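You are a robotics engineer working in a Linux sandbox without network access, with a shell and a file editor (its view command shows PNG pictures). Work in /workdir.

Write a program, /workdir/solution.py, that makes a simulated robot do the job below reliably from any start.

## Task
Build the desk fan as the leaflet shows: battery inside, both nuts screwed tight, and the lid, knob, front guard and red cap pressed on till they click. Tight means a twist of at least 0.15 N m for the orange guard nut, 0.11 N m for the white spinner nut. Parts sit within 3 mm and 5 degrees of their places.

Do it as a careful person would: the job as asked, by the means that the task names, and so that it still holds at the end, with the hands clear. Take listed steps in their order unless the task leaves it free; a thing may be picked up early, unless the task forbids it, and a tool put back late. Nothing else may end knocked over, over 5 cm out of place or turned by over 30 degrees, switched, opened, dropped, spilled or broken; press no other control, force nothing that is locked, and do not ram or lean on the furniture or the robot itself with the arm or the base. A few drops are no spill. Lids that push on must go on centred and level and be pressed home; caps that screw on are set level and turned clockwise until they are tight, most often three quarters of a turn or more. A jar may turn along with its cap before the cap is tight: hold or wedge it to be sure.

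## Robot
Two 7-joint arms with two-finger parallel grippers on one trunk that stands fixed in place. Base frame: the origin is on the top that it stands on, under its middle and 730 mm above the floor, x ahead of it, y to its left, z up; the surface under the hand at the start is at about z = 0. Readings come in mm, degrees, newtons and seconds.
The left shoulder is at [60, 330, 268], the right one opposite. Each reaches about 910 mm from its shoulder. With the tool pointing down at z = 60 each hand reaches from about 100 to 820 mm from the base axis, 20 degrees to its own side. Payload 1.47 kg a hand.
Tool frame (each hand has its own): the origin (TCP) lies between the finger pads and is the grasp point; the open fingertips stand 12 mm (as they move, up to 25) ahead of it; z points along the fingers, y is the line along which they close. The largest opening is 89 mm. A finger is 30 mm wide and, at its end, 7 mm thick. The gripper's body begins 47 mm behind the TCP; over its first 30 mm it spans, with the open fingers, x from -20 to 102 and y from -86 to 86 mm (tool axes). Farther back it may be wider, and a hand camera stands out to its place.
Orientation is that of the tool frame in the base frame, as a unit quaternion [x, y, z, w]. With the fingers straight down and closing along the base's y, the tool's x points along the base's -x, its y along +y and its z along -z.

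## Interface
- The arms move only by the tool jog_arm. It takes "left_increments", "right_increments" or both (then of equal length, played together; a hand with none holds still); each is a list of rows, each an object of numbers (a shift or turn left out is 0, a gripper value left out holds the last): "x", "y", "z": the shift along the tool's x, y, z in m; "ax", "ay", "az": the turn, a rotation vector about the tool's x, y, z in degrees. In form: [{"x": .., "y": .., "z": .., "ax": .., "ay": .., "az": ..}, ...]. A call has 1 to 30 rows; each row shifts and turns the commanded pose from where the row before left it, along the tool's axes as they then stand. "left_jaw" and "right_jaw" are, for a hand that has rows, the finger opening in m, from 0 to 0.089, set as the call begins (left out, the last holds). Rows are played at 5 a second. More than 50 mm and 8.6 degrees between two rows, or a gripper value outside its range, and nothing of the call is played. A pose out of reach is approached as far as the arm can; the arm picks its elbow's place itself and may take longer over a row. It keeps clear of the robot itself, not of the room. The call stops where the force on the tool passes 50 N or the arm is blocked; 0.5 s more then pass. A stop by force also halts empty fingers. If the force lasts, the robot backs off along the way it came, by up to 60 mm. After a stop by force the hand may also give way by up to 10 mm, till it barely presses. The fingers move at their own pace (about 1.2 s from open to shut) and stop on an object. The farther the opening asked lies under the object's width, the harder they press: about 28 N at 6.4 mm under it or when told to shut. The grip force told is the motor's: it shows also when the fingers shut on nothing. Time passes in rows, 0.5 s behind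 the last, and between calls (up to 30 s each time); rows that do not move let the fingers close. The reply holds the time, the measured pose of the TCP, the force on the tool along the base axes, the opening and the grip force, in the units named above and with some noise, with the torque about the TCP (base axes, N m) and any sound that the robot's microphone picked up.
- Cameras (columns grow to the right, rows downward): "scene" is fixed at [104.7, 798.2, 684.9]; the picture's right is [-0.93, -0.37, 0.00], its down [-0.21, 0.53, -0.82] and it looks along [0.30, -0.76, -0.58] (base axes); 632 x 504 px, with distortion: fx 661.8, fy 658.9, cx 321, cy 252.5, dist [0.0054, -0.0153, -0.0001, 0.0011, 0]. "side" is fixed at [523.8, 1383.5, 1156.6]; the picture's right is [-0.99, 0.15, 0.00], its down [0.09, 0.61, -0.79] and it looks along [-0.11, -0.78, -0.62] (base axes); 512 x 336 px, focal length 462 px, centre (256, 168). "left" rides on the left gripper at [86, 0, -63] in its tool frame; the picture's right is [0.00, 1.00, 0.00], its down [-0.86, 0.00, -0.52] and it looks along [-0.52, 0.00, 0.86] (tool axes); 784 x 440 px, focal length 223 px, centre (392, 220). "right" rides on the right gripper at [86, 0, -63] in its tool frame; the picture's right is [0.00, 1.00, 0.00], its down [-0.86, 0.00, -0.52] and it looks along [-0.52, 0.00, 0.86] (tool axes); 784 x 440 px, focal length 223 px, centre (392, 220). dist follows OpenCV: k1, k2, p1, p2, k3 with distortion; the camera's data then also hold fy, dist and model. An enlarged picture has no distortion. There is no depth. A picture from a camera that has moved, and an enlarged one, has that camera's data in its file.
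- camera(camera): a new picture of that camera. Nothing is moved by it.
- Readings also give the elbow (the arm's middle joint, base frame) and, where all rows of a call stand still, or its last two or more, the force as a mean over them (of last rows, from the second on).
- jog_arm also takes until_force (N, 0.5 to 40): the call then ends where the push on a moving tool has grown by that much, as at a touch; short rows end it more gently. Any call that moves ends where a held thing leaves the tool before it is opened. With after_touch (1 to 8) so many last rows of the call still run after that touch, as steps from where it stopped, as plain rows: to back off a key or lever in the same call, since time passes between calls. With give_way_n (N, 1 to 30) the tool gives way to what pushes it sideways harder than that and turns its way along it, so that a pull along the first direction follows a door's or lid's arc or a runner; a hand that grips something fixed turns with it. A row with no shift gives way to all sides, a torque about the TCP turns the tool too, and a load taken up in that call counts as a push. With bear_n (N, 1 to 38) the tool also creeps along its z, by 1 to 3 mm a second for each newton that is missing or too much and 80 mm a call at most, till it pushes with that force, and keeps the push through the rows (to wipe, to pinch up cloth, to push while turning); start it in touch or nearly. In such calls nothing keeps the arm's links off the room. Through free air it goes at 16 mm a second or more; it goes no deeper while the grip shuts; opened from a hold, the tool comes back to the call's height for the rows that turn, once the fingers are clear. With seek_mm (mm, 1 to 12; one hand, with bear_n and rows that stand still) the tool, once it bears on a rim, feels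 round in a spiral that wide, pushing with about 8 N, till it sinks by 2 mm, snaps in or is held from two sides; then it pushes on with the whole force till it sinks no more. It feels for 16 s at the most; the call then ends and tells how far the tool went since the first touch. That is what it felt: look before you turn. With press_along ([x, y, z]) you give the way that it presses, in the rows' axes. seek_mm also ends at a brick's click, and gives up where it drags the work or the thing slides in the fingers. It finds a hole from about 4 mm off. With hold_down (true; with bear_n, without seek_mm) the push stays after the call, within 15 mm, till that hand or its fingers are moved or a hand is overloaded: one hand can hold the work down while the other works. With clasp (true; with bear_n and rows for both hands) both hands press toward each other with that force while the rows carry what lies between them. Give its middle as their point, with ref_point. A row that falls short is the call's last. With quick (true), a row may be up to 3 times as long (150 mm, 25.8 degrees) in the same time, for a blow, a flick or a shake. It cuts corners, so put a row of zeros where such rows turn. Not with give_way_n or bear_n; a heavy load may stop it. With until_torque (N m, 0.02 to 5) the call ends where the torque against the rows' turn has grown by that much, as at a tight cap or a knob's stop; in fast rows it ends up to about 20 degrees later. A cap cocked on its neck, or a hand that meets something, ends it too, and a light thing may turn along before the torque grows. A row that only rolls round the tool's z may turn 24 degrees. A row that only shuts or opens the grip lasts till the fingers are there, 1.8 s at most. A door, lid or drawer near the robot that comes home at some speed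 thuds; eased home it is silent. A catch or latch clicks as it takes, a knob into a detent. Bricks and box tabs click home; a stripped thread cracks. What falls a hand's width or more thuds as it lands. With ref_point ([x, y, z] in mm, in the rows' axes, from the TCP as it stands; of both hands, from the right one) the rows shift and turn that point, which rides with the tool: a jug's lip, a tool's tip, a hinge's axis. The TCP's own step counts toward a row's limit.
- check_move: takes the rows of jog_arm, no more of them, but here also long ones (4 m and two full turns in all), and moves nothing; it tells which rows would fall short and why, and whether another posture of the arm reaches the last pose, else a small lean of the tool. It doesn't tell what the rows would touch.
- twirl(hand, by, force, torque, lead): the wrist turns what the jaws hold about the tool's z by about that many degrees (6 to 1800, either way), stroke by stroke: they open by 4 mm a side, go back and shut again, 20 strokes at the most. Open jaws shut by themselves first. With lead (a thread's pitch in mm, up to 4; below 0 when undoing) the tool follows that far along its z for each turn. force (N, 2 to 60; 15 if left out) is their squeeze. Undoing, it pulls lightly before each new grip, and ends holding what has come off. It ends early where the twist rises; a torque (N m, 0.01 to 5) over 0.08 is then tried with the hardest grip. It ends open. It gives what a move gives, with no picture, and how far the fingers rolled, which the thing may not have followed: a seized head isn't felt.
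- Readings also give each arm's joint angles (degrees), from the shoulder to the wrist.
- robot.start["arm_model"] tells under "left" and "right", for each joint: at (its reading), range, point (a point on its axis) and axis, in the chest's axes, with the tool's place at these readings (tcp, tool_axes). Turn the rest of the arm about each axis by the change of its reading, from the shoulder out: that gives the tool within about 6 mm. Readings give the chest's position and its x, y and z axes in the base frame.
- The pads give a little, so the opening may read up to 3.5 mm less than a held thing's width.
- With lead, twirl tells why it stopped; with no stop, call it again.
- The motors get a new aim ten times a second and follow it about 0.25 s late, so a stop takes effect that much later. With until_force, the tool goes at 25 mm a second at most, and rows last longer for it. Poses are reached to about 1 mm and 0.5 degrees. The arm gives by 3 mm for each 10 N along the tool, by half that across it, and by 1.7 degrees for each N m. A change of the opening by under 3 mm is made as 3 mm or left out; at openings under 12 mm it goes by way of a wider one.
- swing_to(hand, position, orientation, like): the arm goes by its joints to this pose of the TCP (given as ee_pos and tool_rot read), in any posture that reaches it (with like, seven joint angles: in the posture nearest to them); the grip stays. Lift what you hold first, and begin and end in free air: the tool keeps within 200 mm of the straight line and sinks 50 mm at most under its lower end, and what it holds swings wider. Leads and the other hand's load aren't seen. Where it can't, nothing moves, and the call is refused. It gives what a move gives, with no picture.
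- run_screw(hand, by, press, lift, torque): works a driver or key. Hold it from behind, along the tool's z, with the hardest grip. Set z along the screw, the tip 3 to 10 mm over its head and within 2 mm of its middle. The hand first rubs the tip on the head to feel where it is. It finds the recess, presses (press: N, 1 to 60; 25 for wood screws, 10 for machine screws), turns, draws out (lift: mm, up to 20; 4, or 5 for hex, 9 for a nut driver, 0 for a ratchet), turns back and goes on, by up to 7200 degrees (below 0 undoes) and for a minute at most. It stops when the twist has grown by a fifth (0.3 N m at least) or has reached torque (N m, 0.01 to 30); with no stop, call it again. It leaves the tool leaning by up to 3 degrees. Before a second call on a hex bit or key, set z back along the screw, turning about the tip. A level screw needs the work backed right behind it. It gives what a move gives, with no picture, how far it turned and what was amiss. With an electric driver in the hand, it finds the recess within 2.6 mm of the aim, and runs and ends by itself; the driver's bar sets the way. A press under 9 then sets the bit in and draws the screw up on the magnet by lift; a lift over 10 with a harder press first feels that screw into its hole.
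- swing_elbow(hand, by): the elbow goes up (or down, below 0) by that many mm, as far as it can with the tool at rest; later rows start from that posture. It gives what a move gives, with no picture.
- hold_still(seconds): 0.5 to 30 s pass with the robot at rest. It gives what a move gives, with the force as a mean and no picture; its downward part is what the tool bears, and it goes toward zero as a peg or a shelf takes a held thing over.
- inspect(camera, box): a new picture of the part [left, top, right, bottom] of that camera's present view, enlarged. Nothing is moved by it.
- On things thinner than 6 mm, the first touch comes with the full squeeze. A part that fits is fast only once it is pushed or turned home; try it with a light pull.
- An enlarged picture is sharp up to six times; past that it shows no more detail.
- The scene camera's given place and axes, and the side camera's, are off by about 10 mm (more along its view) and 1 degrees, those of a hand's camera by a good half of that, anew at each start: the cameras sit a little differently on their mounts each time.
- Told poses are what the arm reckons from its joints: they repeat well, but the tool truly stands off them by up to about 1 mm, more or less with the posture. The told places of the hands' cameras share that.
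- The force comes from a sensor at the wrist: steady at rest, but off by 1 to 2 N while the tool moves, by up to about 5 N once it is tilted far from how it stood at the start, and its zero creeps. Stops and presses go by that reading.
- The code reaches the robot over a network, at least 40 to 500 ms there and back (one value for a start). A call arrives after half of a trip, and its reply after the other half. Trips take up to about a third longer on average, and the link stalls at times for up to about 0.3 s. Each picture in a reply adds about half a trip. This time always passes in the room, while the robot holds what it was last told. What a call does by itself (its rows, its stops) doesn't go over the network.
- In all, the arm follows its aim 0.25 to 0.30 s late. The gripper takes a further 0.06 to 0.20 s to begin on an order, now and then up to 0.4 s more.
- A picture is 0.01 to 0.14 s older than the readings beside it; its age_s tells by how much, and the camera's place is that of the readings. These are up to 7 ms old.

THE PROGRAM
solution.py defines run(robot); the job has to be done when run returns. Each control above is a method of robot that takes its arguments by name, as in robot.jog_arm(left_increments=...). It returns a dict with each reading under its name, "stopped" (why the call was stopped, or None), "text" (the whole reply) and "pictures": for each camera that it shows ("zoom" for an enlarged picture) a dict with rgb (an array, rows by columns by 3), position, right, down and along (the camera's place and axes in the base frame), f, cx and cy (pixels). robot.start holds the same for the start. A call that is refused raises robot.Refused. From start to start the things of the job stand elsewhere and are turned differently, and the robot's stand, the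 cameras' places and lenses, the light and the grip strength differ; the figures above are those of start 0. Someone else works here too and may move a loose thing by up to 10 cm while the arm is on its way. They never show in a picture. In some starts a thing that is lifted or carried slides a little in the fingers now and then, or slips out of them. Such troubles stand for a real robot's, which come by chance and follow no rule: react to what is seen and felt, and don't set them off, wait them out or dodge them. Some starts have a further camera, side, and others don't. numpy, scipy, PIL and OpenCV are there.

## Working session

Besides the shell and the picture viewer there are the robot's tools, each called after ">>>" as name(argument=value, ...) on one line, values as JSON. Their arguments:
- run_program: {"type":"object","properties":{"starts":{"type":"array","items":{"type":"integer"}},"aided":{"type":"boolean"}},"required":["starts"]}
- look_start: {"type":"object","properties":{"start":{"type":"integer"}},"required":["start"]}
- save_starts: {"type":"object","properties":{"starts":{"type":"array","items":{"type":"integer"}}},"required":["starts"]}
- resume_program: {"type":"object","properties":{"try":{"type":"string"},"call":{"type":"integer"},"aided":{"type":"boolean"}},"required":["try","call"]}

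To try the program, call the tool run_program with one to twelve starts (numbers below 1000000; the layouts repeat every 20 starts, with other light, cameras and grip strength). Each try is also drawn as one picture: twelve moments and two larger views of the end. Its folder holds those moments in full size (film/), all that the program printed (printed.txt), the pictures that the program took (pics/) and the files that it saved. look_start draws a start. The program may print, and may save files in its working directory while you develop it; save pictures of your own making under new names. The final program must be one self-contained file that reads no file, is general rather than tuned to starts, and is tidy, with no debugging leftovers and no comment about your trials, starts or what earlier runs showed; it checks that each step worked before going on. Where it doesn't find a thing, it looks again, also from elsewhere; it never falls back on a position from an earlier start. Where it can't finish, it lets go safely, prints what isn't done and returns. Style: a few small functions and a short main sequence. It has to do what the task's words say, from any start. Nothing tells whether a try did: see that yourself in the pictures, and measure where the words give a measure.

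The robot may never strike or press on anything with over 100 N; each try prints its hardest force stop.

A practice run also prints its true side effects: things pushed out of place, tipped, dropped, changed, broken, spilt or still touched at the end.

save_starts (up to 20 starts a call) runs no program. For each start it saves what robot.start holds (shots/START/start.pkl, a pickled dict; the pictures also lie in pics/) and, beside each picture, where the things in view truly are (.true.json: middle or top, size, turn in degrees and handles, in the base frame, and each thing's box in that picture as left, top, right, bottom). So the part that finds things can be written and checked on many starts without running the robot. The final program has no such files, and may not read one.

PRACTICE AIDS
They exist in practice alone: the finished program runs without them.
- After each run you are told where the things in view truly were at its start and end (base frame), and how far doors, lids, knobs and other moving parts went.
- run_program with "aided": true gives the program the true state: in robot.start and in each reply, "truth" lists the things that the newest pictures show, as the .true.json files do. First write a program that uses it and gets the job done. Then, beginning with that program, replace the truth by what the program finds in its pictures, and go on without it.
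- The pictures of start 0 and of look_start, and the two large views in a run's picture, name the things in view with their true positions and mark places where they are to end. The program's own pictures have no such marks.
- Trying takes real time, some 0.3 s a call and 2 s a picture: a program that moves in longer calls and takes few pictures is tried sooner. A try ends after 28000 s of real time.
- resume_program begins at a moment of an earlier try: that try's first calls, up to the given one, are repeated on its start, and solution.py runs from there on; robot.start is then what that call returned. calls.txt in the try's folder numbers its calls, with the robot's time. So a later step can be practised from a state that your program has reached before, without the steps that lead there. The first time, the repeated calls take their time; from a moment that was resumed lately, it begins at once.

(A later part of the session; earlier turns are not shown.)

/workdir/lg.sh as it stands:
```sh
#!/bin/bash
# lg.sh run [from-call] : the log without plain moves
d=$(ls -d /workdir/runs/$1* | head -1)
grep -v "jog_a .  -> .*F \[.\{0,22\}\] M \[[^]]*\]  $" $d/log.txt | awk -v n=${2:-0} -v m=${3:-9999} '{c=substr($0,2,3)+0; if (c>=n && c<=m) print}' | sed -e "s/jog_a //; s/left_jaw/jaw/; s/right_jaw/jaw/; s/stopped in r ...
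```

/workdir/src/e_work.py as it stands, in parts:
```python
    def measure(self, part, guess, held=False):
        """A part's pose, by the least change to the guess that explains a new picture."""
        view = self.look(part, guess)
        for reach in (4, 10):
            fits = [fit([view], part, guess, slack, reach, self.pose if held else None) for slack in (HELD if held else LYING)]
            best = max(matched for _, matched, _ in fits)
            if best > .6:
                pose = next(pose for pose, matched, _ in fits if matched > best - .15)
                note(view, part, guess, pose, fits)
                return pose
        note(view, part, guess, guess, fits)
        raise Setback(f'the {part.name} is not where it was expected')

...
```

>>> run_program(starts=[20,21,22,23,24,25,26,27,28,29,30,31], aided=true)

```text
start 20: the program ran to its end; ended at 1086 s after 472 calls; force stops 0; side effects: none; picture: runs/022_start20/film.png
truly, at the start (base frame, mm): desk fan base middle [334.0, -50.0, 85.0], turned -90.0 degrees; green battery pack middle [439.0, 85.0, 14.0], turned 0.0 degrees; white rear guard middle [418.0, 232.0, 24.0], turned -90.0 degrees; blue fan blade middle [290.0, 111.0, 15.0], turned -120.0 degrees; grey battery lid middle [274.0, -202.0, 14.0], turned -90.0 degrees; yellow speed knob middle [264.0, -290.0, 13.0], turned -90.0 degrees; orange guard nut middle [374.0, -185.0, 11.0], turned -90.0 degrees; white spinner nut middle [449.0, -185.0, 15.0], turned -90.0 degrees; blue rimmed front guard middle [416.0, -332.0, 33.0], turned -90.0 degrees; red centre cap middle [264.0, -360.0, 13.0], turned -90.0 degrees; black parts tray middle [364.0, -50.0, 4.0], turned -90.0 degrees; fan leaflet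 middle [632.0, 278.0, 133.0], turned -89.0 degrees
truly, at the end (base frame, mm): desk fan base middle [347.0, -47.0, 85.0], turned -102.0 degrees; green battery pack middle [292.0, -12.0, 23.0], turned -102.0 degrees; white rear guard middle [413.0, -61.0, 129.0], turned -101.0 degrees; blue fan blade middle [406.0, -53.0, 143.0], turned 127.0 degrees; grey battery lid middle [291.0, -13.0, 43.0], turned -102.0 degrees; yellow speed knob middle [275.0, -85.0, 47.0], turned -104.0 degrees; orange guard nut middle [413.0, -62.0, 119.0], turned 19.0 degrees; white spinner nut middle [413.0, -62.0, 164.0], turned -98.0 degrees; blue rimmed front guard middle [419.0, -336.0, 33.0], turned -99.0 degrees; red centre cap middle [264.0, -360.0, 13.0], turned -90.0 degrees; fan leaflet middle [632.0, 278.0, 133.0], turned -89.0 degrees
Not done: front guard, red cap, because the front guard could not be fitted.

start 21: the program ran to its end; ended at 978 s after 431 calls; force stops 0; side effects: none; picture: runs/022_start21/film.png
truly, at the start (base frame, mm): desk fan base middle [331.0, -102.0, 85.0], turned -90.0 degrees; green battery pack middle [437.0, 33.0, 14.0], turned 0.0 degrees; white rear guard middle [415.0, 180.0, 24.0], turned -90.0 degrees; blue fan blade middle [287.0, 58.0, 15.0], turned -120.0 degrees; grey battery lid middle [272.0, -254.0, 14.0], turned -90.0 degrees; yellow speed knob middle [262.0, -342.0, 13.0], turned -90.0 degrees; orange guard nut middle [372.0, -237.0, 11.0], turned -90.0 degrees; white spinner nut middle [447.0, -237.0, 15.0], turned -90.0 degrees; blue rimmed front guard middle [414.0, -384.0, 33.0], turned -90.0 degrees; red centre cap middle [262.0, -412.0, 13.0], turned -90.0 degrees; fan leaflet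 middle [628.0, 214.0, 133.0], turned -89.0 degrees; black parts tray middle [362.0, -102.0, 4.0], turned -90.0 degrees
truly, at the end (base frame, mm): desk fan base middle [333.0, -102.0, 85.0], turned -90.0 degrees; green battery pack middle [272.0, -80.0, 23.0], turned -90.0 degrees; white rear guard middle [401.0, -101.0, 129.0], turned -87.0 degrees; blue fan blade middle [391.0, -97.0, 143.0], turned 155.0 degrees; grey battery lid middle [271.0, -80.0, 43.0], turned -90.0 degrees; yellow speed knob middle [271.0, -154.0, 47.0], turned -90.0 degrees; orange guard nut middle [400.0, -102.0, 119.0], turned 42.0 degrees; white spinner nut middle [400.0, -102.0, 164.0], turned -90.0 degrees; blue rimmed front guard middle [401.0, -101.0, 171.0], turned -89.0 degrees; red centre cap middle [401.0, -101.0, 201.0], turned -90.0 degrees; fan leaflet middle [628.0, 214.0, 133.0], turned -89.0 degrees; black parts tray middle [362.0, -102.0, 4.0], turned -90.0 degrees

start 22: the program crashed; ended at 926 s after 382 calls; force stops 1, the hardest at 56 N; side effects: none; picture: runs/022_start22/film.png
truly, at the start (base frame, mm): desk fan base middle [332.0, -52.0, 85.0], turned -90.0 degrees; green battery pack middle [437.0, 84.0, 14.0], turned 0.0 degrees; white rear guard middle [416.0, 231.0, 24.0], turned -90.0 degrees; blue fan blade middle [288.0, 109.0, 15.0], turned -120.0 degrees; grey battery lid middle [273.0, -204.0, 14.0], turned -90.0 degrees; yellow speed knob middle [263.0, -292.0, 13.0], turned -90.0 degrees; orange guard nut middle [373.0, -186.0, 11.0], turned -90.0 degrees; white spinner nut middle [448.0, -186.0, 15.0], turned -90.0 degrees; blue rimmed front guard middle [415.0, -333.0, 33.0], turned -90.0 degrees; red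 centre cap middle [263.0, -362.0, 13.0], turned -90.0 degrees; black parts tray middle [362.0, -51.0, 4.0], turned -90.0 degrees; fan leaflet middle [635.0, 275.0, 133.0], turned -89.0 degrees
truly, at the end (base frame, mm): desk fan base middle [431.0, -346.0, 86.0], turned -120.0 degrees; green battery pack middle [390.0, -297.0, 23.0], turned -120.0 degrees; white rear guard middle [489.0, -379.0, 131.0], turned -117.0 degrees; blue fan blade middle [484.0, -369.0, 145.0], turned 121.0 degrees; grey battery lid middle [390.0, -296.0, 43.0], turned -120.0 degrees; yellow speed knob middle [352.0, -360.0, 47.0], turned -120.0 degrees; orange guard nut middle [489.0, -379.0, 121.0], turned 7.0 degrees; white spinner nut middle [489.0, -379.0, 167.0], turned -121.0 degrees; blue rimmed front guard middle [488.0, -379.0, 173.0], turned -120.0 degrees; red centre cap middle [249.0, -358.0, 13.0], turned -89.0 degrees; fan leaflet middle [635.0, 275.0, 133.0], turned -89.0 degrees; black parts tray middle [363.0, -51.0, 4.0], turned -90.0 degrees
Not done: front guard, red cap, because stopped in row 5 (right hand): the force on the tool passed its limit at 56 N (the readings are from after the stop); the commanded pose is now the measured one.
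Traceback (most recent call last):
  File "solution.py", line 777, in run
    try: _run(_Robot(robot))
         ~~~~^^^^^^^^^^^^^^^
  File "solution.py", line 715, in run
    bench.hand.park()
    ~~~~~~~~~~~~~~~^^
  File "solution.py", line 432, in park
    self.travel(tool((320, 420 * self.sign, 290), -90 * self.sign))
    ~~~~~~~~~~~^^^^^^^^^^^^^^^^^^^^^^^^^^^^^^^^^^^^^^^^^^^^^^^^^^^^
  File "solution.py", line 379, in travel
    self.move(goal, jaw=jaw)
    ~~~~~~~~~^^^^^^^^^^^^^^^
  File "solution.py", line 359, in move
    raise Setback(reply['stopped'])
<run_path>.Setback: stopped in row 5 (right hand): the held thing left the tool; the commanded pose is now the measured one

start 23: the program ran to its end; ended at 1213 s after 414 calls; force stops 0; side effects: none; picture: runs/022_start23/film.png
truly, at the start (base frame, mm): desk fan base middle [337.0, -8.0, 85.0], turned -90.0 degrees; green battery pack middle [442.0, 128.0, 14.0], turned 0.0 degrees; white rear guard middle [421.0, 275.0, 24.0], turned -90.0 degrees; blue fan blade middle [293.0, 153.0, 15.0], turned -120.0 degrees; grey battery lid middle [278.0, -160.0, 14.0], turned -90.0 degrees; yellow speed knob middle [268.0, -248.0, 13.0], turned -90.0 degrees; orange guard nut middle [378.0, -143.0, 11.0], turned -90.0 degrees; white spinner nut middle [473.0, -139.0, 15.0], turned -60.0 degrees; blue rimmed front guard middle [420.0, -289.0, 33.0], turned -90.0 degrees; red centre cap middle [269.0, -318.0, 13.0], turned -90.0 degrees; black parts tray middle [368.0, -8.0, 4.0], turned -90.0 degrees; fan leaflet middle [631.0, 310.0, 133.0], turned -90.0 degrees
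truly, at the end (base frame, mm): desk fan base middle [337.0, -6.0, 85.0], turned -90.0 degrees; green battery pack middle [275.0, 16.0, 23.0], turned -90.0 degrees; white rear guard middle [405.0, -7.0, 129.0], turned -90.0 degrees; blue fan blade middle [395.0, 1.0, 143.0], turned 146.0 degrees; grey battery lid middle [275.0, 16.0, 43.0], turned -90.0 degrees; yellow speed knob middle [275.0, -58.0, 47.0], turned -90.0 degrees; orange guard nut middle [404.0, -6.0, 119.0], turned -9.0 degrees; white spinner nut middle [404.0, -6.0, 164.0], turned -65.0 degrees; blue rimmed front guard middle [405.0, -7.0, 171.0], turned -90.0 degrees; red centre cap middle [405.0, -7.0, 201.0], turned -90.0 degrees; fan leaflet middle [631.0, 310.0, 133.0], turned -90.0 degrees

start 24: the program ran to its end; ended at 959 s after 410 calls; force stops 0; side effects: none; picture: runs/022_start24/film.png
truly, at the start (base frame, mm): desk fan base middle [282.0, -2.0, 85.0], turned -90.0 degrees; green battery pack middle [438.0, 94.0, 14.0], turned 84.0 degrees; white rear guard middle [367.0, 280.0, 24.0], turned -90.0 degrees; blue fan blade middle [239.0, 158.0, 15.0], turned -120.0 degrees; grey battery lid middle [223.0, -154.0, 14.0], turned -90.0 degrees; yellow speed knob middle [213.0, -242.0, 13.0], turned -90.0 degrees; orange guard nut middle [323.0, -137.0, 11.0], turned -90.0 degrees; white spinner nut middle [398.0, -137.0, 15.0], turned -90.0 degrees; blue rimmed front guard middle [365.0, -284.0, 33.0], turned -90.0 degrees; red centre cap middle [213.0, -312.0, 13.0], turned -90.0 degrees; black parts tray middle [313.0, -2.0, 4.0], turned -90.0 degrees; fan leaflet middle [576.0, 365.0, 133.0], turned -90.0 degrees
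truly, at the end (base frame, mm): desk fan base middle [283.0, -2.0, 85.0], turned -90.0 degrees; green battery pack middle [221.0, 21.0, 23.0], turned 90.0 degrees; white rear guard middle [351.0, -2.0, 129.0], turned -87.0 degrees; blue fan blade middle [341.0, 4.0, 143.0], turned 155.0 degrees; grey battery lid middle [222.0, 20.0, 43.0], turned -90.0 degrees; yellow speed knob middle [222.0, -54.0, 47.0], turned -90.0 degrees; orange guard nut middle [351.0, -2.0, 119.0], turned 84.0 degrees; white spinner nut middle [351.0, -2.0, 164.0], turned -93.0 degrees; blue rimmed front guard middle [351.0, -2.0, 171.0], turned -90.0 degrees; red centre cap middle [213.0, -312.0, 13.0], turned -90.0 degrees; fan leaflet middle [576.0, 365.0, 133.0], turned -90.0 degrees
Not done: red cap, because the red cap could not be fitted.

start 25: the program ran to its end; ended at 263 s after 155 calls; force stops 0; side effects: none; picture: runs/022_start25/film.png
truly, at the start (base frame, mm): desk fan base middle [285.0, -70.0, 85.0], turned -91.0 degrees; green battery pack middle [392.0, 64.0, 14.0], turned -1.0 degrees; white rear guard middle [373.0, 212.0, 24.0], turned -91.0 degrees; blue fan blade middle [243.0, 92.0, 15.0], turned -121.0 degrees; grey battery lid middle [224.0, -221.0, 14.0], turned -91.0 degrees; yellow speed knob middle [213.0, -309.0, 13.0], turned -91.0 degrees; orange guard nut middle [324.0, -205.0, 11.0], turned -91.0 degrees; white spinner nut middle [399.0, -206.0, 15.0], turned -91.0 degrees; blue rimmed front guard middle [365.0, -352.0, 33.0], turned -91.0 degrees; red centre cap middle [213.0, -379.0, 13.0], turned -91.0 degrees; black parts tray middle [316.0, -70.0, 4.0], turned -91.0 degrees; fan leaflet middle [581.0, 260.0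, 133.0], turned -90.0 degrees
truly, at the end (base frame, mm): desk fan base middle [285.0, -70.0, 85.0], turned -90.0 degrees; green battery pack middle [224.0, -47.0, 23.0], turned -91.0 degrees; white rear guard middle [373.0, 211.0, 24.0], turned -91.0 degrees; blue fan blade middle [243.0, 91.0, 15.0], turned -121.0 degrees; grey battery lid middle [224.0, -221.0, 14.0], turned -91.0 degrees; yellow speed knob middle [213.0, -309.0, 13.0], turned -91.0 degrees; orange guard nut middle [324.0, -205.0, 11.0], turned -91.0 degrees; white spinner nut middle [399.0, -206.0, 15.0], turned -91.0 degrees; blue rimmed front guard middle [365.0, -353.0, 33.0], turned -91.0 degrees; red centre cap middle [213.0, -379.0, 13.0], turned -91.0 degrees; fan leaflet middle [581.0, 260.0, 133.0], turned -90.0 degrees
Not done: battery, lid, knob, rear guard, guard nut, blade, spinner nut, front guard, red cap, because the battery could not be fitted.

start 26: the program ran to its end; ended at 264 s after 145 calls; force stops 0; side effects: none; picture: runs/022_start26/film.png
truly, at the start (base frame, mm): desk fan base middle [334.0, -50.0, 85.0], turned -90.0 degrees; green battery pack middle [439.0, 85.0, 14.0], turned 0.0 degrees; white rear guard middle [418.0, 232.0, 24.0], turned -90.0 degrees; blue fan blade middle [290.0, 111.0, 15.0], turned -120.0 degrees; grey battery lid middle [274.0, -202.0, 14.0], turned -90.0 degrees; yellow speed knob middle [264.0, -290.0, 13.0], turned -90.0 degrees; orange guard nut middle [374.0, -185.0, 11.0], turned -90.0 degrees; white spinner nut middle [449.0, -185.0, 15.0], turned -90.0 degrees; blue rimmed front guard middle [416.0, -332.0, 33.0], turned -90.0 degrees; red centre cap middle [264.0, -360.0, 13.0],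 turned -90.0 degrees; black parts tray middle [364.0, -50.0, 4.0], turned -90.0 degrees; fan leaflet middle [633.0, 198.0, 133.0], turned -91.0 degrees
truly, at the end (base frame, mm): desk fan base middle [334.0, -50.0, 85.0], turned -90.0 degrees; green battery pack middle [272.0, -29.0, 23.0], turned -90.0 degrees; white rear guard middle [418.0, 232.0, 24.0], turned -90.0 degrees; blue fan blade middle [290.0, 111.0, 15.0], turned -120.0 degrees; grey battery lid middle [274.0, -202.0, 14.0], turned -90.0 degrees; yellow speed knob middle [264.0, -290.0, 13.0], turned -90.0 degrees; orange guard nut middle [374.0, -185.0, 11.0], turned -90.0 degrees; white spinner nut middle [449.0, -185.0, 15.0], turned -90.0 degrees; blue rimmed front guard middle [416.0, -332.0, 33.0], turned -90.0 degrees; red centre cap middle [264.0, -360.0, 13.0], turned -90.0 degrees; fan leaflet middle [633.0, 198.0, 133.0], turned -91.0 degrees
Not done: battery, lid, knob, rear guard, guard nut, blade, spinner nut, front guard, red cap, because the battery could not be fitted.

start 27: the program ran to its end; ended at 213 s after 128 calls; force stops 2, the hardest at 53 N; side effects: none; picture: runs/022_start27/film.png
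truly, at the start (base frame, mm): desk fan base middle [284.0, 0.0, 85.0], turned -90.0 degrees; green battery pack middle [389.0, 135.0, 14.0], turned 0.0 degrees; white rear guard middle [368.0, 282.0, 24.0], turned -90.0 degrees; blue fan blade middle [240.0, 161.0, 15.0], turned -120.0 degrees; grey battery lid middle [224.0, -152.0, 14.0], turned -90.0 degrees; yellow speed knob middle [214.0, -240.0, 13.0], turned -90.0 degrees; orange guard nut middle [324.0, -135.0, 11.0], turned -90.0 degrees; white spinner nut middle [399.0, -135.0, 15.0], turned -90.0 degrees; blue rimmed front guard middle [366.0, -282.0, 33.0], turned -90.0 degrees; red centre cap middle [214.0, -310.0, 13.0], turned -90.0 degrees; black parts tray middle [314.0, 0.0, 4.0], turned -90.0 degrees; fan leaflet middle [581.0, 305.0, 133.0], turned -91.0 degrees
truly, at the end (base frame, mm): desk fan base middle [284.0, 0.0, 85.0], turned -90.0 degrees; green battery pack middle [350.0, 110.0, 14.0], turned -1.0 degrees; white rear guard middle [368.0, 282.0, 24.0], turned -90.0 degrees; blue fan blade middle [240.0, 161.0, 15.0], turned -120.0 degrees; grey battery lid middle [224.0, -152.0, 14.0], turned -90.0 degrees; yellow speed knob middle [214.0, -240.0, 13.0], turned -90.0 degrees; orange guard nut middle [324.0, -135.0, 11.0], turned -90.0 degrees; white spinner nut middle [399.0, -135.0, 15.0], turned -90.0 degrees; blue rimmed front guard middle [366.0, -282.0, 33.0], turned -90.0 degrees; red centre cap middle [214.0, -310.0, 13.0], turned -90.0 degrees; fan leaflet middle [581.0, 305.0, 133.0], turned -91.0 degrees
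Not done: battery, lid, knob, rear guard, guard nut, blade, spinner nut, front guard, red cap, because the battery could not be fitted.

start 28: the program ran to its end; ended at 343 s after 189 calls; force stops 0; side effects: none; picture: runs/022_start28/film.png
truly, at the start (base frame, mm): desk fan base middle [284.0, -100.0, 85.0], turned -90.0 degrees; green battery pack middle [389.0, 35.0, 14.0], turned 0.0 degrees; white rear guard middle [368.0, 182.0, 24.0], turned -90.0 degrees; blue fan blade middle [240.0, 61.0, 15.0], turned -120.0 degrees; grey battery lid middle [224.0, -252.0, 14.0], turned -90.0 degrees; yellow speed knob middle [214.0, -340.0, 13.0], turned -90.0 degrees; orange guard nut middle [324.0, -235.0, 11.0], turned -90.0 degrees; white spinner nut middle [399.0, -235.0, 15.0], turned -90.0 degrees; blue rimmed front guard middle [366.0, -382.0, 33.0], turned -90.0 degrees; red centre cap middle [229.0, -429.0, 13.0], turned 1.0 degrees; black parts tray middle [314.0, -100.0, 4.0], turned -90.0 degrees
truly, at the end (base frame, mm): desk fan base middle [284.0, -99.0, 85.0], turned -90.0 degrees; green battery pack middle [222.0, -77.0, 23.0], turned -90.0 degrees; white rear guard middle [368.0, 182.0, 24.0], turned -90.0 degrees; blue fan blade middle [240.0, 61.0, 15.0], turned -120.0 degrees; grey battery lid middle [222.0, -77.0, 43.0], turned -90.0 degrees; yellow speed knob middle [214.0, -340.0, 13.0], turned -90.0 degrees; orange guard nut middle [324.0, -235.0, 11.0], turned -90.0 degrees; white spinner nut middle [399.0, -235.0, 15.0], turned -90.0 degrees; blue rimmed front guard middle [366.0, -382.0, 33.0], turned -90.0 degrees; red centre cap middle [229.0, -429.0, 13.0], turned 1.0 degrees; fan leaflet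 middle [583.0, 220.0, 133.0], turned -91.0 degrees; black parts tray middle [314.0, -100.0, 4.0], turned -90.0 degrees
Not done: knob, rear guard, guard nut, blade, spinner nut, front guard, red cap, because the knob could not be fitted.

start 29: the program ran to its end; ended at 270 s after 169 calls; force stops 0; side effects: none; picture: runs/022_start29/film.png
truly, at the start (base frame, mm): desk fan base middle [284.0, 0.0, 85.0], turned -90.0 degrees; green battery pack middle [389.0, 135.0, 14.0], turned 0.0 degrees; white rear guard middle [368.0, 282.0, 24.0], turned -90.0 degrees; blue fan blade middle [240.0, 161.0, 15.0], turned -120.0 degrees; grey battery lid middle [224.0, -152.0, 14.0], turned -90.0 degrees; yellow speed knob middle [214.0, -240.0, 13.0], turned -90.0 degrees; orange guard nut middle [324.0, -135.0, 11.0], turned -90.0 degrees; white spinner nut middle [399.0, -135.0, 15.0], turned -90.0 degrees; blue rimmed front guard middle [366.0, -282.0, 33.0], turned -90.0 degrees; red centre cap middle [214.0, -310.0, 13.0], turned -90.0 degrees; black parts tray middle [314.0, 0.0, 4.0], turned -90.0 degrees; fan leaflet middle [583.0, 340.0, 133.0], turned -90.0 degrees
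truly, at the end (base frame, mm): desk fan base middle [283.0, 0.0, 85.0], turned -90.0 degrees; green battery pack middle [222.0, 22.0, 23.0], turned -90.0 degrees; white rear guard middle [368.0, 282.0, 24.0], turned -90.0 degrees; blue fan blade middle [240.0, 161.0, 15.0], turned -120.0 degrees; grey battery lid middle [224.0, -152.0, 14.0], turned -90.0 degrees; yellow speed knob middle [214.0, -240.0, 13.0], turned -90.0 degrees; orange guard nut middle [324.0, -135.0, 11.0], turned -90.0 degrees; white spinner nut middle [399.0, -135.0, 15.0], turned -90.0 degrees; blue rimmed front guard middle [366.0, -282.0, 33.0], turned -90.0 degrees; red centre cap middle [214.0, -310.0, 13.0], turned -90.0 degrees; fan leaflet middle [583.0, 340.0, 133.0], turned -90.0 degrees
Not done: battery, lid, knob, rear guard, guard nut, blade, spinner nut, front guard, red cap, because the battery could not be fitted.

start 30: the program ran to its end; ended at 316 s after 167 calls; force stops 0; side effects: none; picture: runs/022_start30/film.png
truly, at the start (base frame, mm): desk fan base middle [284.0, 0.0, 85.0], turned -90.0 degrees; green battery pack middle [389.0, 135.0, 14.0], turned 0.0 degrees; white rear guard middle [368.0, 282.0, 24.0], turned -90.0 degrees; blue fan blade middle [240.0, 161.0, 15.0], turned -120.0 degrees; grey battery lid middle [224.0, -152.0, 14.0], turned -90.0 degrees; yellow speed knob middle [214.0, -240.0, 13.0], turned -90.0 degrees; orange guard nut middle [324.0, -135.0, 11.0], turned -90.0 degrees; white spinner nut middle [399.0, -135.0, 15.0], turned -90.0 degrees; blue rimmed front guard middle [366.0, -282.0, 33.0], turned -90.0 degrees; red centre cap middle [214.0, -310.0, 13.0], turned -90.0 degrees; black parts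 tray middle [314.0, 0.0, 4.0], turned -90.0 degrees; fan leaflet middle [580.0, 322.0, 133.0], turned -90.0 degrees
truly, at the end (base frame, mm): desk fan base middle [273.0, 4.0, 86.0], turned -92.0 degrees; green battery pack middle [213.0, 29.0, 24.0], turned -92.0 degrees; white rear guard middle [368.0, 282.0, 24.0], turned -90.0 degrees; blue fan blade middle [240.0, 161.0, 15.0], turned -120.0 degrees; grey battery lid middle [224.0, -152.0, 14.0], turned -90.0 degrees; yellow speed knob middle [214.0, -240.0, 13.0], turned -90.0 degrees; orange guard nut middle [324.0, -135.0, 11.0], turned -90.0 degrees; white spinner nut middle [399.0, -135.0, 15.0], turned -90.0 degrees; blue rimmed front guard middle [366.0, -282.0, 33.0], turned -90.0 degrees; red centre cap middle [214.0, -310.0, 13.0], turned -90.0 degrees; fan leaflet middle [580.0, 322.0, 133.0], turned -90.0 degrees
Not done: battery, lid, knob, rear guard, guard nut, blade, spinner nut, front guard, red cap, because the battery could not be fitted.

start 31: the program ran to its end; ended at 1146 s after 467 calls; force stops 0; side effects: none; picture: runs/022_start31/film.png
truly, at the start (base frame, mm): desk fan base middle [334.0, -100.0, 85.0], turned -90.0 degrees; green battery pack middle [439.0, 35.0, 14.0], turned 0.0 degrees; white rear guard middle [418.0, 182.0, 24.0], turned -90.0 degrees; blue fan blade middle [290.0, 61.0, 15.0], turned -120.0 degrees; grey battery lid middle [274.0, -252.0, 14.0], turned -90.0 degrees; yellow speed knob middle [264.0, -340.0, 13.0], turned -90.0 degrees; orange guard nut middle [374.0, -235.0, 11.0], turned -90.0 degrees; white spinner nut middle [449.0, -235.0, 15.0], turned -90.0 degrees; blue rimmed front guard middle [416.0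, -382.0, 33.0], turned -90.0 degrees; red centre cap middle [264.0, -410.0, 13.0], turned -90.0 degrees; black parts tray middle [364.0, -100.0, 4.0], turned -90.0 degrees; fan leaflet middle [631.0, 210.0, 133.0], turned -90.0 degrees
truly, at the end (base frame, mm): desk fan base middle [349.0, -113.0, 85.0], turned -81.0 degrees; green battery pack middle [285.0, -99.0, 23.0], turned -81.0 degrees; white rear guard middle [416.0, -102.0, 129.0], turned -83.0 degrees; blue fan blade middle [406.0, -97.0, 143.0], turned 158.0 degrees; grey battery lid middle [285.0, -100.0, 43.0], turned -81.0 degrees; yellow speed knob middle [296.0, -173.0, 47.0], turned -80.0 degrees; orange guard nut middle [416.0, -102.0, 119.0], turned 55.0 degrees; white spinner nut middle [416.0, -102.0, 164.0], turned -80.0 degrees; blue rimmed front guard middle [403.0, -97.0, 173.0], turned -84.0 degrees; red centre cap middle [264.0, -410.0, 13.0], turned -90.0 degrees; fan leaflet middle [631.0, 210.0, 133.0], turned -90.0 degrees; black parts tray middle [364.0, -100.0, 4.0], turned -90.0 degrees
Not done: front guard, red cap, because the front guard could not be fitted.
```

```bash
cd /workdir; for s in 20 21 22 23 24 25 26 27 28 29 30 31; do echo "#### $s"; grep -E "=====|SETB|FINAL|left the tool|passed its" runs/022_start$s/log.txt | sed -e 's/jog_a.*\(the held thing left\|passed its limit\)/\1/' | cut -c1-100 | awk '{ $2=""; print}' | tr '\n' '|' | sed -e 's/  */ /g; s/SETBACK the//g; s/=====/\n  /g; s/is not where it was expected/NOTSEEN/g; s/\[ */[/g'; echo; done
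```

```text
#### 20
[103s] 
   battery|[100 
   lid|[140 
   knob|[176 
   rear guard|[207 
   guard nut|[250 
   blade|[266 the held thing left the tool ['heard: thud']|[266 SETBACK stopped in row 7 (left hand): the held thing left the tool; the commanded pose|[302 
   spinner nut|[346 
   front guard|[357 the held thing left the tool ['heard: thud']|[357 SETBACK stopped in row 6 (right hand): the held thing left the tool; the commanded pose|[388  front guard does not sit right|[409  rear guard NOTSEEN|[436  rear guard NOTSEEN|[463  rear guard NOTSEEN|
#### 21
[99s] 
   battery|[100 
   lid|[138 
   knob|[183 
   rear guard|[194 the held thing left the tool|[194 SETBACK stopped in row 5 (left hand): the held thing left the tool; the commanded pose|[229 
   guard nut|[271 
   blade|[301 
   spinner nut|[348 
   front guard|[390 
   red cap|
#### 22
[100s] 
   battery|[157s] 
   lid|[134 
   knob|[174 
   rear guard|[206 
   guard nut|[249 
   blade|[280 
   spinner nut|[316 
   front guard|[360  hand fell short of its goal|[377  front guard NOTSEEN|[380 passed its limit at 56 N (the readings are from after the stop) ['stops so far: 1, the|[382 the held thing left the tool ['stops so far: 1, the hardest at 56 N']|
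#### 23
[141s] 
   battery|[221s] 
   lid|[133 
   knob|[173 
   rear guard|[178  rear guard NOTSEEN|[208 
   guard nut|[250 
   blade|[280 
   spinner nut|[326 
   front guard|[371 
   red cap|
#### 24
[108s] 
   battery|[143s] 
   lid|[127 
   knob|[164 
   rear guard|[177 the held thing left the tool|[177 SETBACK stopped in row 5 (left hand): the held thing left the tool; the commanded pose|[211 
   guard nut|[255 
   blade|[280 
   spinner nut|[318 
   front guard|[365 
   red cap|[368 SETBACK stopped in row 9 (right hand): the arm was blocked; the commanded pose is now t|[377  hand fell short of its goal|[386  hand fell short of its goal|[395  hand fell short of its goal|[404  hand fell short of its goal|
#### 25
[103s] 
   battery|[100  battery does not sit right|[114  fingers met something beside the battery|[124  fingers met something beside the battery|[138  fingers met something beside the battery|[149  fingers met something beside the battery|
#### 26
[122s] 
   battery|[171s]  battery does not sit right|[106  fingers met something beside the battery|[119  fingers met something beside the battery|[129  fingers met something beside the battery|[139  fingers met something beside the battery|
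#### 27
[107s] 
   battery|[122s]  battery NOTSEEN|[148s]  fingers met something beside the battery|[162s] passed its limit at 50 N (the readings are from after the stop) ['stops so far: 1, the|[162s] SETBACK stopped in row 4 (left hand): the force on the tool passed its limit at 50 N (t|[110  fingers met something beside the battery|[122 passed its limit at 53 N (the readings are from after the stop) ['stops so far: 2, the|[122 SETBACK stopped in row 3 (left hand): the force on the tool passed its limit at 53 N (t|
#### 28
[114s] 
   battery|[111 
   lid|[152 
   knob|[155 SETBACK stopped in row 8 (right hand): the arm was blocked (forearm on something outsid|[162 SETBACK stopped in row 7 (right hand): the arm was blocked (forearm on something outsid|[169 SETBACK stopped in row 7 (right hand): the arm was blocked (forearm on something outsid|[176 SETBACK stopped in row 7 (right hand): the arm was blocked; the commanded pose is now t|[183 SETBACK stopped in row 7 (right hand): the arm was blocked (forearm on something outsid|
#### 29
[108s] 
   battery|[134s]  battery has moved|[129  battery does not sit right|[139  fingers met something beside the battery|[153  fingers met something beside the battery|[163  fingers met something beside the battery|
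#### 30
[121s] 
   battery|[116  battery does not sit right|[126  fingers met something beside the battery|[136  fingers met something beside the battery|[150  fingers met something beside the battery|[161  fingers met something beside the battery|
#### 31
[110s] 
   battery|[157s] 
   lid|[179s]  fingers met something beside the lid|[142 
   knob|[183 
   rear guard|[213 
   guard nut|[248 
   blade|[278 
   spinner nut|[322 
   front guard|[348  front guard does not sit right|[370  rear guard NOTSEEN|[403  front guard does not sit right|[424  rear guard NOTSEEN|[463  front guard does not sit right|
```

```bash
cd /workdir && grep -h calibrated runs/022_start2[0-9]/log.txt | cut -c1-170; for s in 25 26 29 30; do echo "## $s"; ./lg.sh 022_start$s 60 132 200| grep -B8 -m1 "does not sit" | grep -E "fit|gap|seat"; done
```

```text
[ 19    36s] calibrated [333.45 -50.07   4.  ] yaw 0.1 tilt [0. 0.] 0.7533664068036854 [-1.42  0.35  4.33] yaw -0.4 tilt [-0.12  0.56]
[ 39    76s] calibrated [332.77 -50.5    4.  ] yaw 0.0 tilt [0. 0.] 0.827906976744186 [ 4.45 -1.68 -4.79] yaw -0.0 tilt [ 0.33 -0.27]
[ 18    32s] calibrated [ 330.73 -101.98    4.  ] yaw 0.1 tilt [0. 0.] 0.8471337579617835 [-3.83  3.22 -6.02] yaw 0.3 tilt [-0.83  0.21]
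[ 38    73s] calibrated [ 331.21 -103.19    4.  ] yaw -0.1 tilt [0. 0.] 0.8087080656673804 [-2.29 -3.13  5.75] yaw -0.2 tilt [0.24 0.14]
[ 18    32s] calibrated [331.66 -51.23   4.  ] yaw 0.1 tilt [0. 0.] 0.7878120411160059 [ 5.06 -0.88  3.84] yaw -0.3 tilt [ 0.78 -0.41]
[ 38    73s] calibrated [331.7  -51.14   4.  ] yaw 0.3 tilt [0. 0.] 0.8507890961262554 [6.52 3.18 6.18] yaw -0.7 tilt [0.26 0.28]
[ 19    46s] calibrated [336.    -6.98   4.  ] yaw 0.3 tilt [0. 0.] 0.7519489723600283 [-2.87 -0.03 -0.3 ] yaw 0.1 tilt [ 0.29 -0.18]
[ 39    98s] calibrated [337.07  -7.65   4.  ] yaw 0.2 tilt [0. 0.] 0.8330903790087464 [-0.22  0.82 -7.51] yaw 0.2 tilt [-0.04 -0.56]
[ 19    38s] calibrated [282.41  -2.24   4.  ] yaw 0.1 tilt [0. 0.] 0.8614072494669509 [-8.15  4.53 11.37] yaw -0.0 tilt [-0.1  -0.67]
[ 39    80s] calibrated [282.38  -1.88   4.  ] yaw -0.1 tilt [0. 0.] 0.8353383458646616 [ 0.07 -1.56 -2.88] yaw -0.2 tilt [ 0.03 -0.53]
[ 18    32s] calibrated [285.47 -69.08   4.  ] yaw -0.5 tilt [0. 0.] 0.7447118891320205 [-4.35 -0.54 -1.92] yaw 0.1 tilt [-0.37 -0.19]
[ 38    74s] calibrated [285.08 -69.43   4.  ] yaw -0.6 tilt [0. 0.] 0.8362797847809378 [ 7.1  -3.74 -1.28] yaw 0.3 tilt [0.38 0.63]
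[ 19    41s] calibrated [333.32 -50.6    4.  ] yaw -0.0 tilt [0. 0.] 0.8284202569916855 [ 2.8  -4.84 -3.68] yaw 0.1 tilt [-0.11  0.07]
[ 39    86s] calibrated [332.93 -50.27   4.  ] yaw 0.1 tilt [0. 0.] 0.7176724137931034 [-0.03 -8.91 12.12] yaw -0.2 tilt [0.36 0.31]
[ 19    38s] calibrated [283.12   0.13   4.  ] yaw -0.0 tilt [0. 0.] 0.8371104815864022 [ 0.76 -0.47  1.17] yaw -0.9 tilt [-0.5  -0.11]
[ 39    78s] calibrated [283.64   0.1    4.  ] yaw -0.1 tilt [0. 0.] 0.8618233618233618 [-2.83 -1.9   8.83] yaw -0.3 tilt [ 0.18 -0.08]
[ 18    36s] calibrated [ 283.25 -100.17    4.  ] yaw -0.0 tilt [0. 0.] 0.782870022539444 [ 0.33 -1.48 -8.65] yaw 0.2 tilt [ 0.14 -0.04]
[ 38    81s] calibrated [ 283.76 -100.2     4.  ] yaw -0.2 tilt [0. 0.] 0.7984330484330484 [-7.04  0.97  3.87] yaw 0.5 tilt [ 0.49 -0.22]
[ 19    38s] calibrated [283.22   0.52   4.  ] yaw 0.1 tilt [0. 0.] 0.8418439716312057 [-1.26  4.94 -4.53] yaw 0.3 tilt [0.39 0.11]
[ 39    80s] calibrated [282.77  -0.39   4.  ] yaw 0.0 tilt [0. 0.] 0.8450807635829662 [ 4.93 -1.89  1.64] yaw -0.7 tilt [0.46 0.33]
## 25
[ 93 150s] gap 22.957202642884937
[ 95 168s] fit battery [224.17 -48.38 13.39] yaw -91.1 tilt [-1.65 -0.39] q 0.45 *0.62 0.63 0.74 moved [-0.02 0.09 0.51] T [224.0, -48.0, 23.0] -91.0 0
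[ 95 168s] gap 0.0647096151897415
[100 176s] fit battery [224.33 -46.67 13.23] yaw -91.1 tilt [-9.42 -0.03] q 0.75 0.82 *1.00 moved [ 0.31 1.37 -0.17] T [224.0, -47.0, 23.0] -91.0 0
[100 176s] seat [-0.09 0.29 0.03] 9.417857957635276
## 26
[ 85 159s] fit battery [273.46 -28.57 50.38] yaw -89.8 tilt [-0.1 -0.19] q *1.00 1.00 1.00 1.00 moved [-0.06 -0. -0. ] T [273.0, -28.0, 59.0] -90.0 3
[ 88 164s] fit battery [272.19 -28.7 15.84] yaw -89.6 tilt [ 0.47 -0.07] q *0.63 0.63 0.63 0.62 moved [-0.11 -0. -0. ] T [272.0, -28.0, 24.0] -90.0 3
[ 88 164s] gap 2.6681734285921763
[ 92 171s] fit battery [272.2 -27.24 13.88] yaw -90.1 tilt [-11.95 -0.43] q 0.75 0.75 *0.96 moved [ 0.11 1.53 -1.97] T [272.0, -29.0, 23.0] -90.0 0
[ 92 171s] seat [-0.01 1.94 0.68] 11.96009686249323
## 29
[122 195s] gap 24.951162162611794
[124 199s] fit battery [221.57 21.89 13.6 ] yaw -89.9 tilt [-1.94 0.44] q 0.28 *0.60 0.63 0.62 moved [-0.31 -0.09 -3.9 ] T [222.0, 22.0, 23.0] -90.0 0
[124 199s] gap 0.34636895618717034
[129 207s] fit battery [221.29 24.67 13.97] yaw -89.7 tilt [-12.47 0.7 ] q 0.75 0.75 *0.95 moved [-0.43 2.83 -1.63] T [222.0, 22.0, 23.0] -90.0 0
[129 207s] seat [-0.78 2.02 0.77] 12.493636259916812
## 30
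[109 198s] gap 7.375379315351516
[111 216s] fit battery [218.32 25.12 13.42] yaw -90.6 tilt [-11.18 0.27] q 0.44 0.67 *1.00 1.00 moved [ 0.57 3.21 -1.6 ] T [218.0, 22.0, 23.0] -92.0 0
[111 216s] gap 0.728651059536503
[116 226s] fit battery [217.85 24.38 23.56] yaw -90.8 tilt [-17.3 2.84] q 0.44 0.54 *0.82 moved [-0.4 -0.74 10.24] T [213.0, 29.0, 24.0] -92.0 1
[116 226s] seat [-3.71 2.68 10.36] 17.52765038321353
```

```bash
cd /workdir && ./lg.sh 022_start27 60 128 230
```

```text
[ 62 102s] fit spinner nut [ 398.52 -135.11 4. ] yaw 0.0 tilt [0. 0.] q *0.99 0.99 0.99 moved [ 0.88 -1.21 0. ] T [399.0, -135.0, 15.0] -90.0 0
[ 65 105s] fit front guard [ 365.14 -281.52 4. ] yaw 0.0 tilt [0. 0.] q *0.92 0.93 0.92 moved [-0.5 0.38 0. ] T [366.0, -282.0, 33.0] -90.0 0
[ 68 107s] fit red cap [ 213.09 -309.06 4. ] yaw 0.0 tilt [0. 0.] q *0.96 0.97 0.98 moved [-0.55 0.84 0. ] T [214.0, -310.0, 13.0] -90.0 0
[ 68 107s] CHECKPOINT 68
[ 68 107s] ===== battery
[ 71 119s] l {jaw: 0.051} -> [356.1, 136.4, 267.2] y179.9 t7.8 j7 34 w 50.8 0.1 F [0.2, -0.2, 0.0] M [0.04, 0.02, 0.01] 
[ 72 122s] l {jaw: 0.051} -> [381.6, 135.9, 80.6] y180.0 t8.3 j7 39 w 50.8 0.0 F [-0.1, -0.1, -0.1] M [0.03, -0.02, 0.0] 
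[ 73 122s] fit battery [391.62 136.53 0.04] yaw -0.1 tilt [0. 0.] q 0.05 0.05 0.05 moved [0. 0. 0.] T [350.0, 110.0, 14.0] -1.0 0
[ 73 122s] SETBACK the battery is not where it was expected
[ 74 124s] l {jaw: 0.0508} -> [381.7, 135.8, 80.7] y180.0 t8.3 j7 39 w 50.8 0.0 F [-0.1, -0.2, -0.1] M [0.03, -0.02, 0.0] 
[ 76 128s] l {jaw: 0.051} -> [375.7, 136.0, 125.0] y180.0 t8.3 j7 36 w 50.8 0.0 F [-0.2, -0.2, -0.1] M [0.04, -0.02, 0.0] 
[ 76 128s] CHECKPOINT 76
[ 77 128s] fit battery [391.62 136.53 0.04] yaw -0.1 tilt [0. 0.] q 0.05 0.09 0.09 moved [0. 0. 0.] T [350.0, 110.0, 14.0] -1.0 0
[ 81 136s] fit battery [351.15 111.03 -0.15] yaw -1.2 tilt [0. 0.] q 0.75 *1.00 1.00 moved [ 1.52 0.93 -4.15] T [350.0, 110.0, 14.0] -1.0 0
[ 82 142s] l {jaw: 0.051} -> [350.3, 110.7, 270.9] y178.7 t0.4 j7 35 w 50.8 0.1 F [0.2, -0.1, 0.2] M [0.04, 0.03, 0.0] 
[ 83 145s] l {jaw: 0.051} -> [351.1, 110.4, 80.8] y178.7 t0.3 j7 35 w 50.8 0.0 F [0.0, -0.2, 0.2] M [0.04, 0.0, 0.0] 
[ 84 145s] fit battery [347.93 110.91 -0.15] yaw -1.3 tilt [0. 0.] q *0.99 0.76 1.00 moved [-3.23 -0.12 0. ] T [350.0, 110.0, 14.0] -1.0 0
[ 86 148s] l {until_force: 4.5} -> [347.6, 110.9, 52.7] y178.6 t0.7 j7 35 w 50.8 0.1 F [-0.3, 1.4, 1.5] M [0.02, 0.03, -0.01] row 3: TOUCH 
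[ 86 148s] SETBACK the fingers met something beside the battery
[ 87 150s] l {jaw: 0.0508} -> [348.4, 111.3, 52.8] y178.5 t0.3 j7 35 w 50.8 0.1 F [-1.1, 1.7, 1.2] M [0.0, 0.02, -0.04] 
[ 89 153s] l {jaw: 0.051} -> [348.2, 110.7, 97.0] y178.6 t0.1 j7 35 w 50.8 0.0 F [0.1, 0.0, -0.1] M [0.02, 0.01, 0.0] 
[ 89 153s] CHECKPOINT 89
[ 90 153s] fit battery [347.79 109.47 -0.15] yaw -1.2 tilt [0. 0.] q *0.93 0.76 1.00 moved [-0.13 -1.45 0. ] T [350.0, 110.0, 14.0] -1.0 0
[ 92 156s] l {jaw: 0.051} -> [347.9, 110.0, 270.2] y179.1 t0.1 j7 34 w 50.8 0.0 F [-0.1, 0.0, 0.1] M [0.03, -0.01, 0.0] 
[ 93 159s] l {jaw: 0.051} -> [348.0, 110.3, 81.0] y178.6 t0.3 j7 36 w 50.8 0.0 F [0.0, -0.1, 0.1] M [0.04, 0.0, 0.0] 
[ 94 159s] fit battery [347.92 109.44 -0.15] yaw -1.2 tilt [0. 0.] q *0.95 0.75 0.99 moved [ 0.13 -0.03 0. ] T [350.0, 110.0, 14.0] -1.0 0
[ 96 162s] l -> [347.8, 111.4, 50.4] y178.7 t0.3 j7 36 w 63.2 0.0 F [-1.1, 2.2, 1.1] M [0.05, 0.0, 0.0] row 4: the force on the tool passed its limit at 50 N (the readings are from after the stop) [stops so far: 1, the hardest at 
[ 96 162s] SETBACK row 4: the force on the tool passed its limit at 50 N (the readings are from after the stop); the commanded pose is now the measured one
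[ 97 165s] l {jaw: 0.0632} -> [348.3, 111.5, 50.9] y179.0 t0.1 j7 36 w 62.9 0.0 F [0.2, 2.2, -0.2] M [0.11, 0.02, 0.03] [stops so far: 1, the hardest at 50 N]
[ 98 166s] l -> [348.8, 110.1, 76.1] y178.9 t0.3 j7 35 w 62.9 0.0 F [0.0, 0.0, 0.2] M [0.02, 0.0, -0.01] [stops so far: 1, the hardest at 50 N]
[ 99 168s] l {jaw: 0.051} -> [348.3, 110.3, 96.6] y178.9 t0.1 j7 35 w 50.8 0.0 F [0.1, -0.1, 0.2] M [0.04, 0.02, -0.01] [stops so far: 1, the hardest at 50 N]
[ 99 168s] CHECKPOINT 99
[100 168s] fit battery [347.83 109.43 -0.15] yaw -1.2 tilt [0. 0.] q *1.00 0.78 1.00 moved [-0.09 -0.01 0. ] T [350.0, 110.0, 14.0] -1.0 0
[101 170s] l -> [349.0, 110.3, 270.5] y178.9 t0.1 j7 33 w 50.8 0.0 F [0.1, -0.2, 0.1] M [0.05, 0.01, -0.01] [stops so far: 1, the hardest at 50 N]
[102 171s] l {jaw: 0.051} -> [347.9, 108.8, 270.2] y178.7 t0.1 j7 34 w 50.8 0.2 F [0.0, -0.2, 0.0] M [0.05, 0.01, 0.0] [stops so far: 1, the hardest at 50 N]
[103 174s] l {jaw: 0.051} -> [348.1, 110.3, 80.3] y178.7 t0.3 j7 36 w 50.8 0.2 F [0.1, -0.4, 0.1] M [0.08, 0.02, 0.0] [stops so far: 1, the hardest at 50 N]
[104 174s] fit battery [348.04 109.54 -0.15] yaw -1.2 tilt [0. 0.] q *0.94 0.79 0.99 moved [0.2 0.1 0. ] T [350.0, 110.0, 14.0] -1.0 0
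[105 175s] l -> [348.6, 104.6, 57.3] y178.1 t1.3 j7 35 w 53.3 4.5 F [-5.8, -4.2, 12.8] M [-0.38, -0.03, -0.21] [stops so far: 1, the hardest at 50 N]
[106 177s] l -> [348.3, 110.3, 52.0] y179.0 t0.7 j7 35 w 52.7 4.4 F [-6.8, -2.4, 17.4] M [-0.57, 0.14, -0.29] [stops so far: 1, the hardest at 50 N]
[107 179s] l -> [348.1, 108.6, 51.4] y178.7 t0.4 j7 36 w 53.3 4.9 F [-5.6, -2.8, 17.7] M [-0.64, 0.13, -0.19] [stops so far: 1, the hardest at 50 N]
[108 180s] l -> [348.3, 109.1, 51.7] y178.7 t0.2 j7 37 w 53.6 4.6 F [-5.7, -3.2, 18.7] M [-0.68, 0.12, -0.18] [stops so far: 1, the hardest at 50 N]
[109 182s] l -> [348.3, 109.0, 51.4] y178.9 t0.2 j7 36 w 53.6 5.6 F [-6.5, -4.3, 19.6] M [-0.67, 0.15, -0.25] [stops so far: 1, the hardest at 50 N]
[110 183s] l {until_force: 4.5} -> [348.2, 109.1, 51.8] y178.7 t0.5 j7 35 w 51.5 0.4 F [-1.2, 1.0, 4.6] M [-0.06, 0.04, -0.03] row 2: TOUCH [stops so far: 1, the hardest at 50 N]
[110 183s] SETBACK the fingers met something beside the battery
[111 185s] l {jaw: 0.0515} -> [348.5, 108.6, 52.2] y178.9 t0.4 j7 36 w 52.1 0.1 F [-0.8, 0.7, 3.7] M [-0.04, 0.01, -0.02] [stops so far: 1, the hardest at 50 N]
[112 187s] l -> [348.4, 108.8, 76.6] y178.9 t0.3 j7 35 w 51.5 0.1 F [0.2, -0.3, 0.0] M [0.06, 0.04, -0.01] [stops so far: 1, the hardest at 50 N]
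[113 188s] l {jaw: 0.051} -> [348.1, 108.8, 96.0] y178.9 t0.3 j7 34 w 51.5 0.0 F [0.1, -0.5, 0.1] M [0.1, 0.02, -0.01] [stops so far: 1, the hardest at 50 N]
[113 188s] CHECKPOINT 113
[114 188s] fit battery [348.1 109.36 -0.15] yaw -1.2 tilt [0. 0.] q *0.97 0.76 1.00 moved [ 0.06 -0.17 0. ] T [350.0, 110.0, 14.0] -1.0 0
[115 190s] l -> [349.0, 109.5, 270.2] y179.0 t0.4 j7 33 w 51.5 0.1 F [0.2, -0.2, 0.1] M [0.05, 0.04, 0.0] [stops so far: 1, the hardest at 50 N]
[116 192s] l {jaw: 0.051} -> [347.9, 109.2, 269.8] y178.9 t0.4 j7 33 w 51.5 0.1 F [0.2, -0.1, 0.0] M [0.03, 0.04, 0.0] [stops so far: 1, the hardest at 50 N]
[117 194s] l {jaw: 0.051} -> [347.6, 108.9, 81.1] y178.9 t0.0 j7 35 w 51.5 0.1 F [0.2, -0.2, 0.0] M [0.05, 0.03, 0.0] [stops so far: 1, the hardest at 50 N]
[118 194s] fit battery [347.98 109.35 -0.15] yaw -1.3 tilt [0. 0.] q *0.95 0.76 1.00 moved [-0.12 -0.01 0. ] T [350.0, 110.0, 14.0] -1.0 0
[119 196s] l -> [348.2, 104.2, 57.7] y177.7 t1.4 j7 34 w 53.3 5.0 F [-5.9, -4.7, 14.1] M [-0.42, 0.05, -0.18] [stops so far: 1, the hardest at 50 N]
[120 198s] l -> [348.4, 105.2, 57.3] y178.1 t1.2 j7 34 w 54.9 9.7 F [-12.5, -7.8, 27.9] M [-0.98, 0.14, -0.38] [stops so far: 1, the hardest at 50 N]
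[121 200s] l -> [348.7, 106.2, 57.1] y178.2 t1.3 j7 35 w 56.4 13.5 F [-17.7, -11.1, 38.9] M [-1.44, 0.27, -0.59] [stops so far: 1, the hardest at 50 N]
[122 201s] l -> [349.2, 106.6, 56.6] y178.1 t1.9 j7 33 w 64.5 2.5 F [-1.9, -0.1, 3.7] M [-0.13, 0.06, -0.04] row 3: the force on the tool passed its limit at 53 N (the readings are from after the stop) [stops so far: 2, the hardes
[122 201s] SETBACK row 3: the force on the tool passed its limit at 53 N (the readings are from after the stop); the commanded pose is now the measured one
[123 204s] l {jaw: 0.0645} -> [349.4, 104.9, 58.8] y177.9 t2.0 j7 32 w 64.5 0.0 F [0.0, -0.2, 0.2] M [0.05, 0.01, 0.0] [stops so far: 2, the hardest at 53 N]
[124 206s] l -> [348.4, 106.9, 81.9] y178.4 t1.1 j7 34 w 64.5 0.0 F [0.0, -0.3, 0.1] M [0.06, 0.01, 0.0] [stops so far: 2, the hardest at 53 N]
[125 207s] l {jaw: 0.051} -> [348.2, 107.2, 101.6] y178.4 t1.1 j7 33 w 51.1 0.1 F [0.1, -0.3, -0.1] M [0.06, 0.01, 0.0] [stops so far: 2, the hardest at 53 N]
[125 207s] CHECKPOINT 125
[126 207s] fit battery [348.2 109.87 -0.15] yaw -1.2 tilt [0. 0.] q *0.91 0.75 1.00 moved [0.22 0.52 0. ] T [350.0, 110.0, 14.0] -1.0 0
[127 209s] l -> [346.8, 110.9, 269.8] y178.4 t1.2 j7 31 w 51.1 0.2 F [0.2, 0.0, 0.1] M [0.02, 0.03, 0.0] [stops so far: 2, the hardest at 53 N]
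[128 213s] l -> [320.5, 420.2, 289.9] y-89.9 t0.2 j7 75 w 51.1 0.0 F [0.1, -0.3, 0.1] M [0.05, 0.02, 0.0] [stops so far: 2, the hardest at 53 N]
[128 213s] END real 242
```

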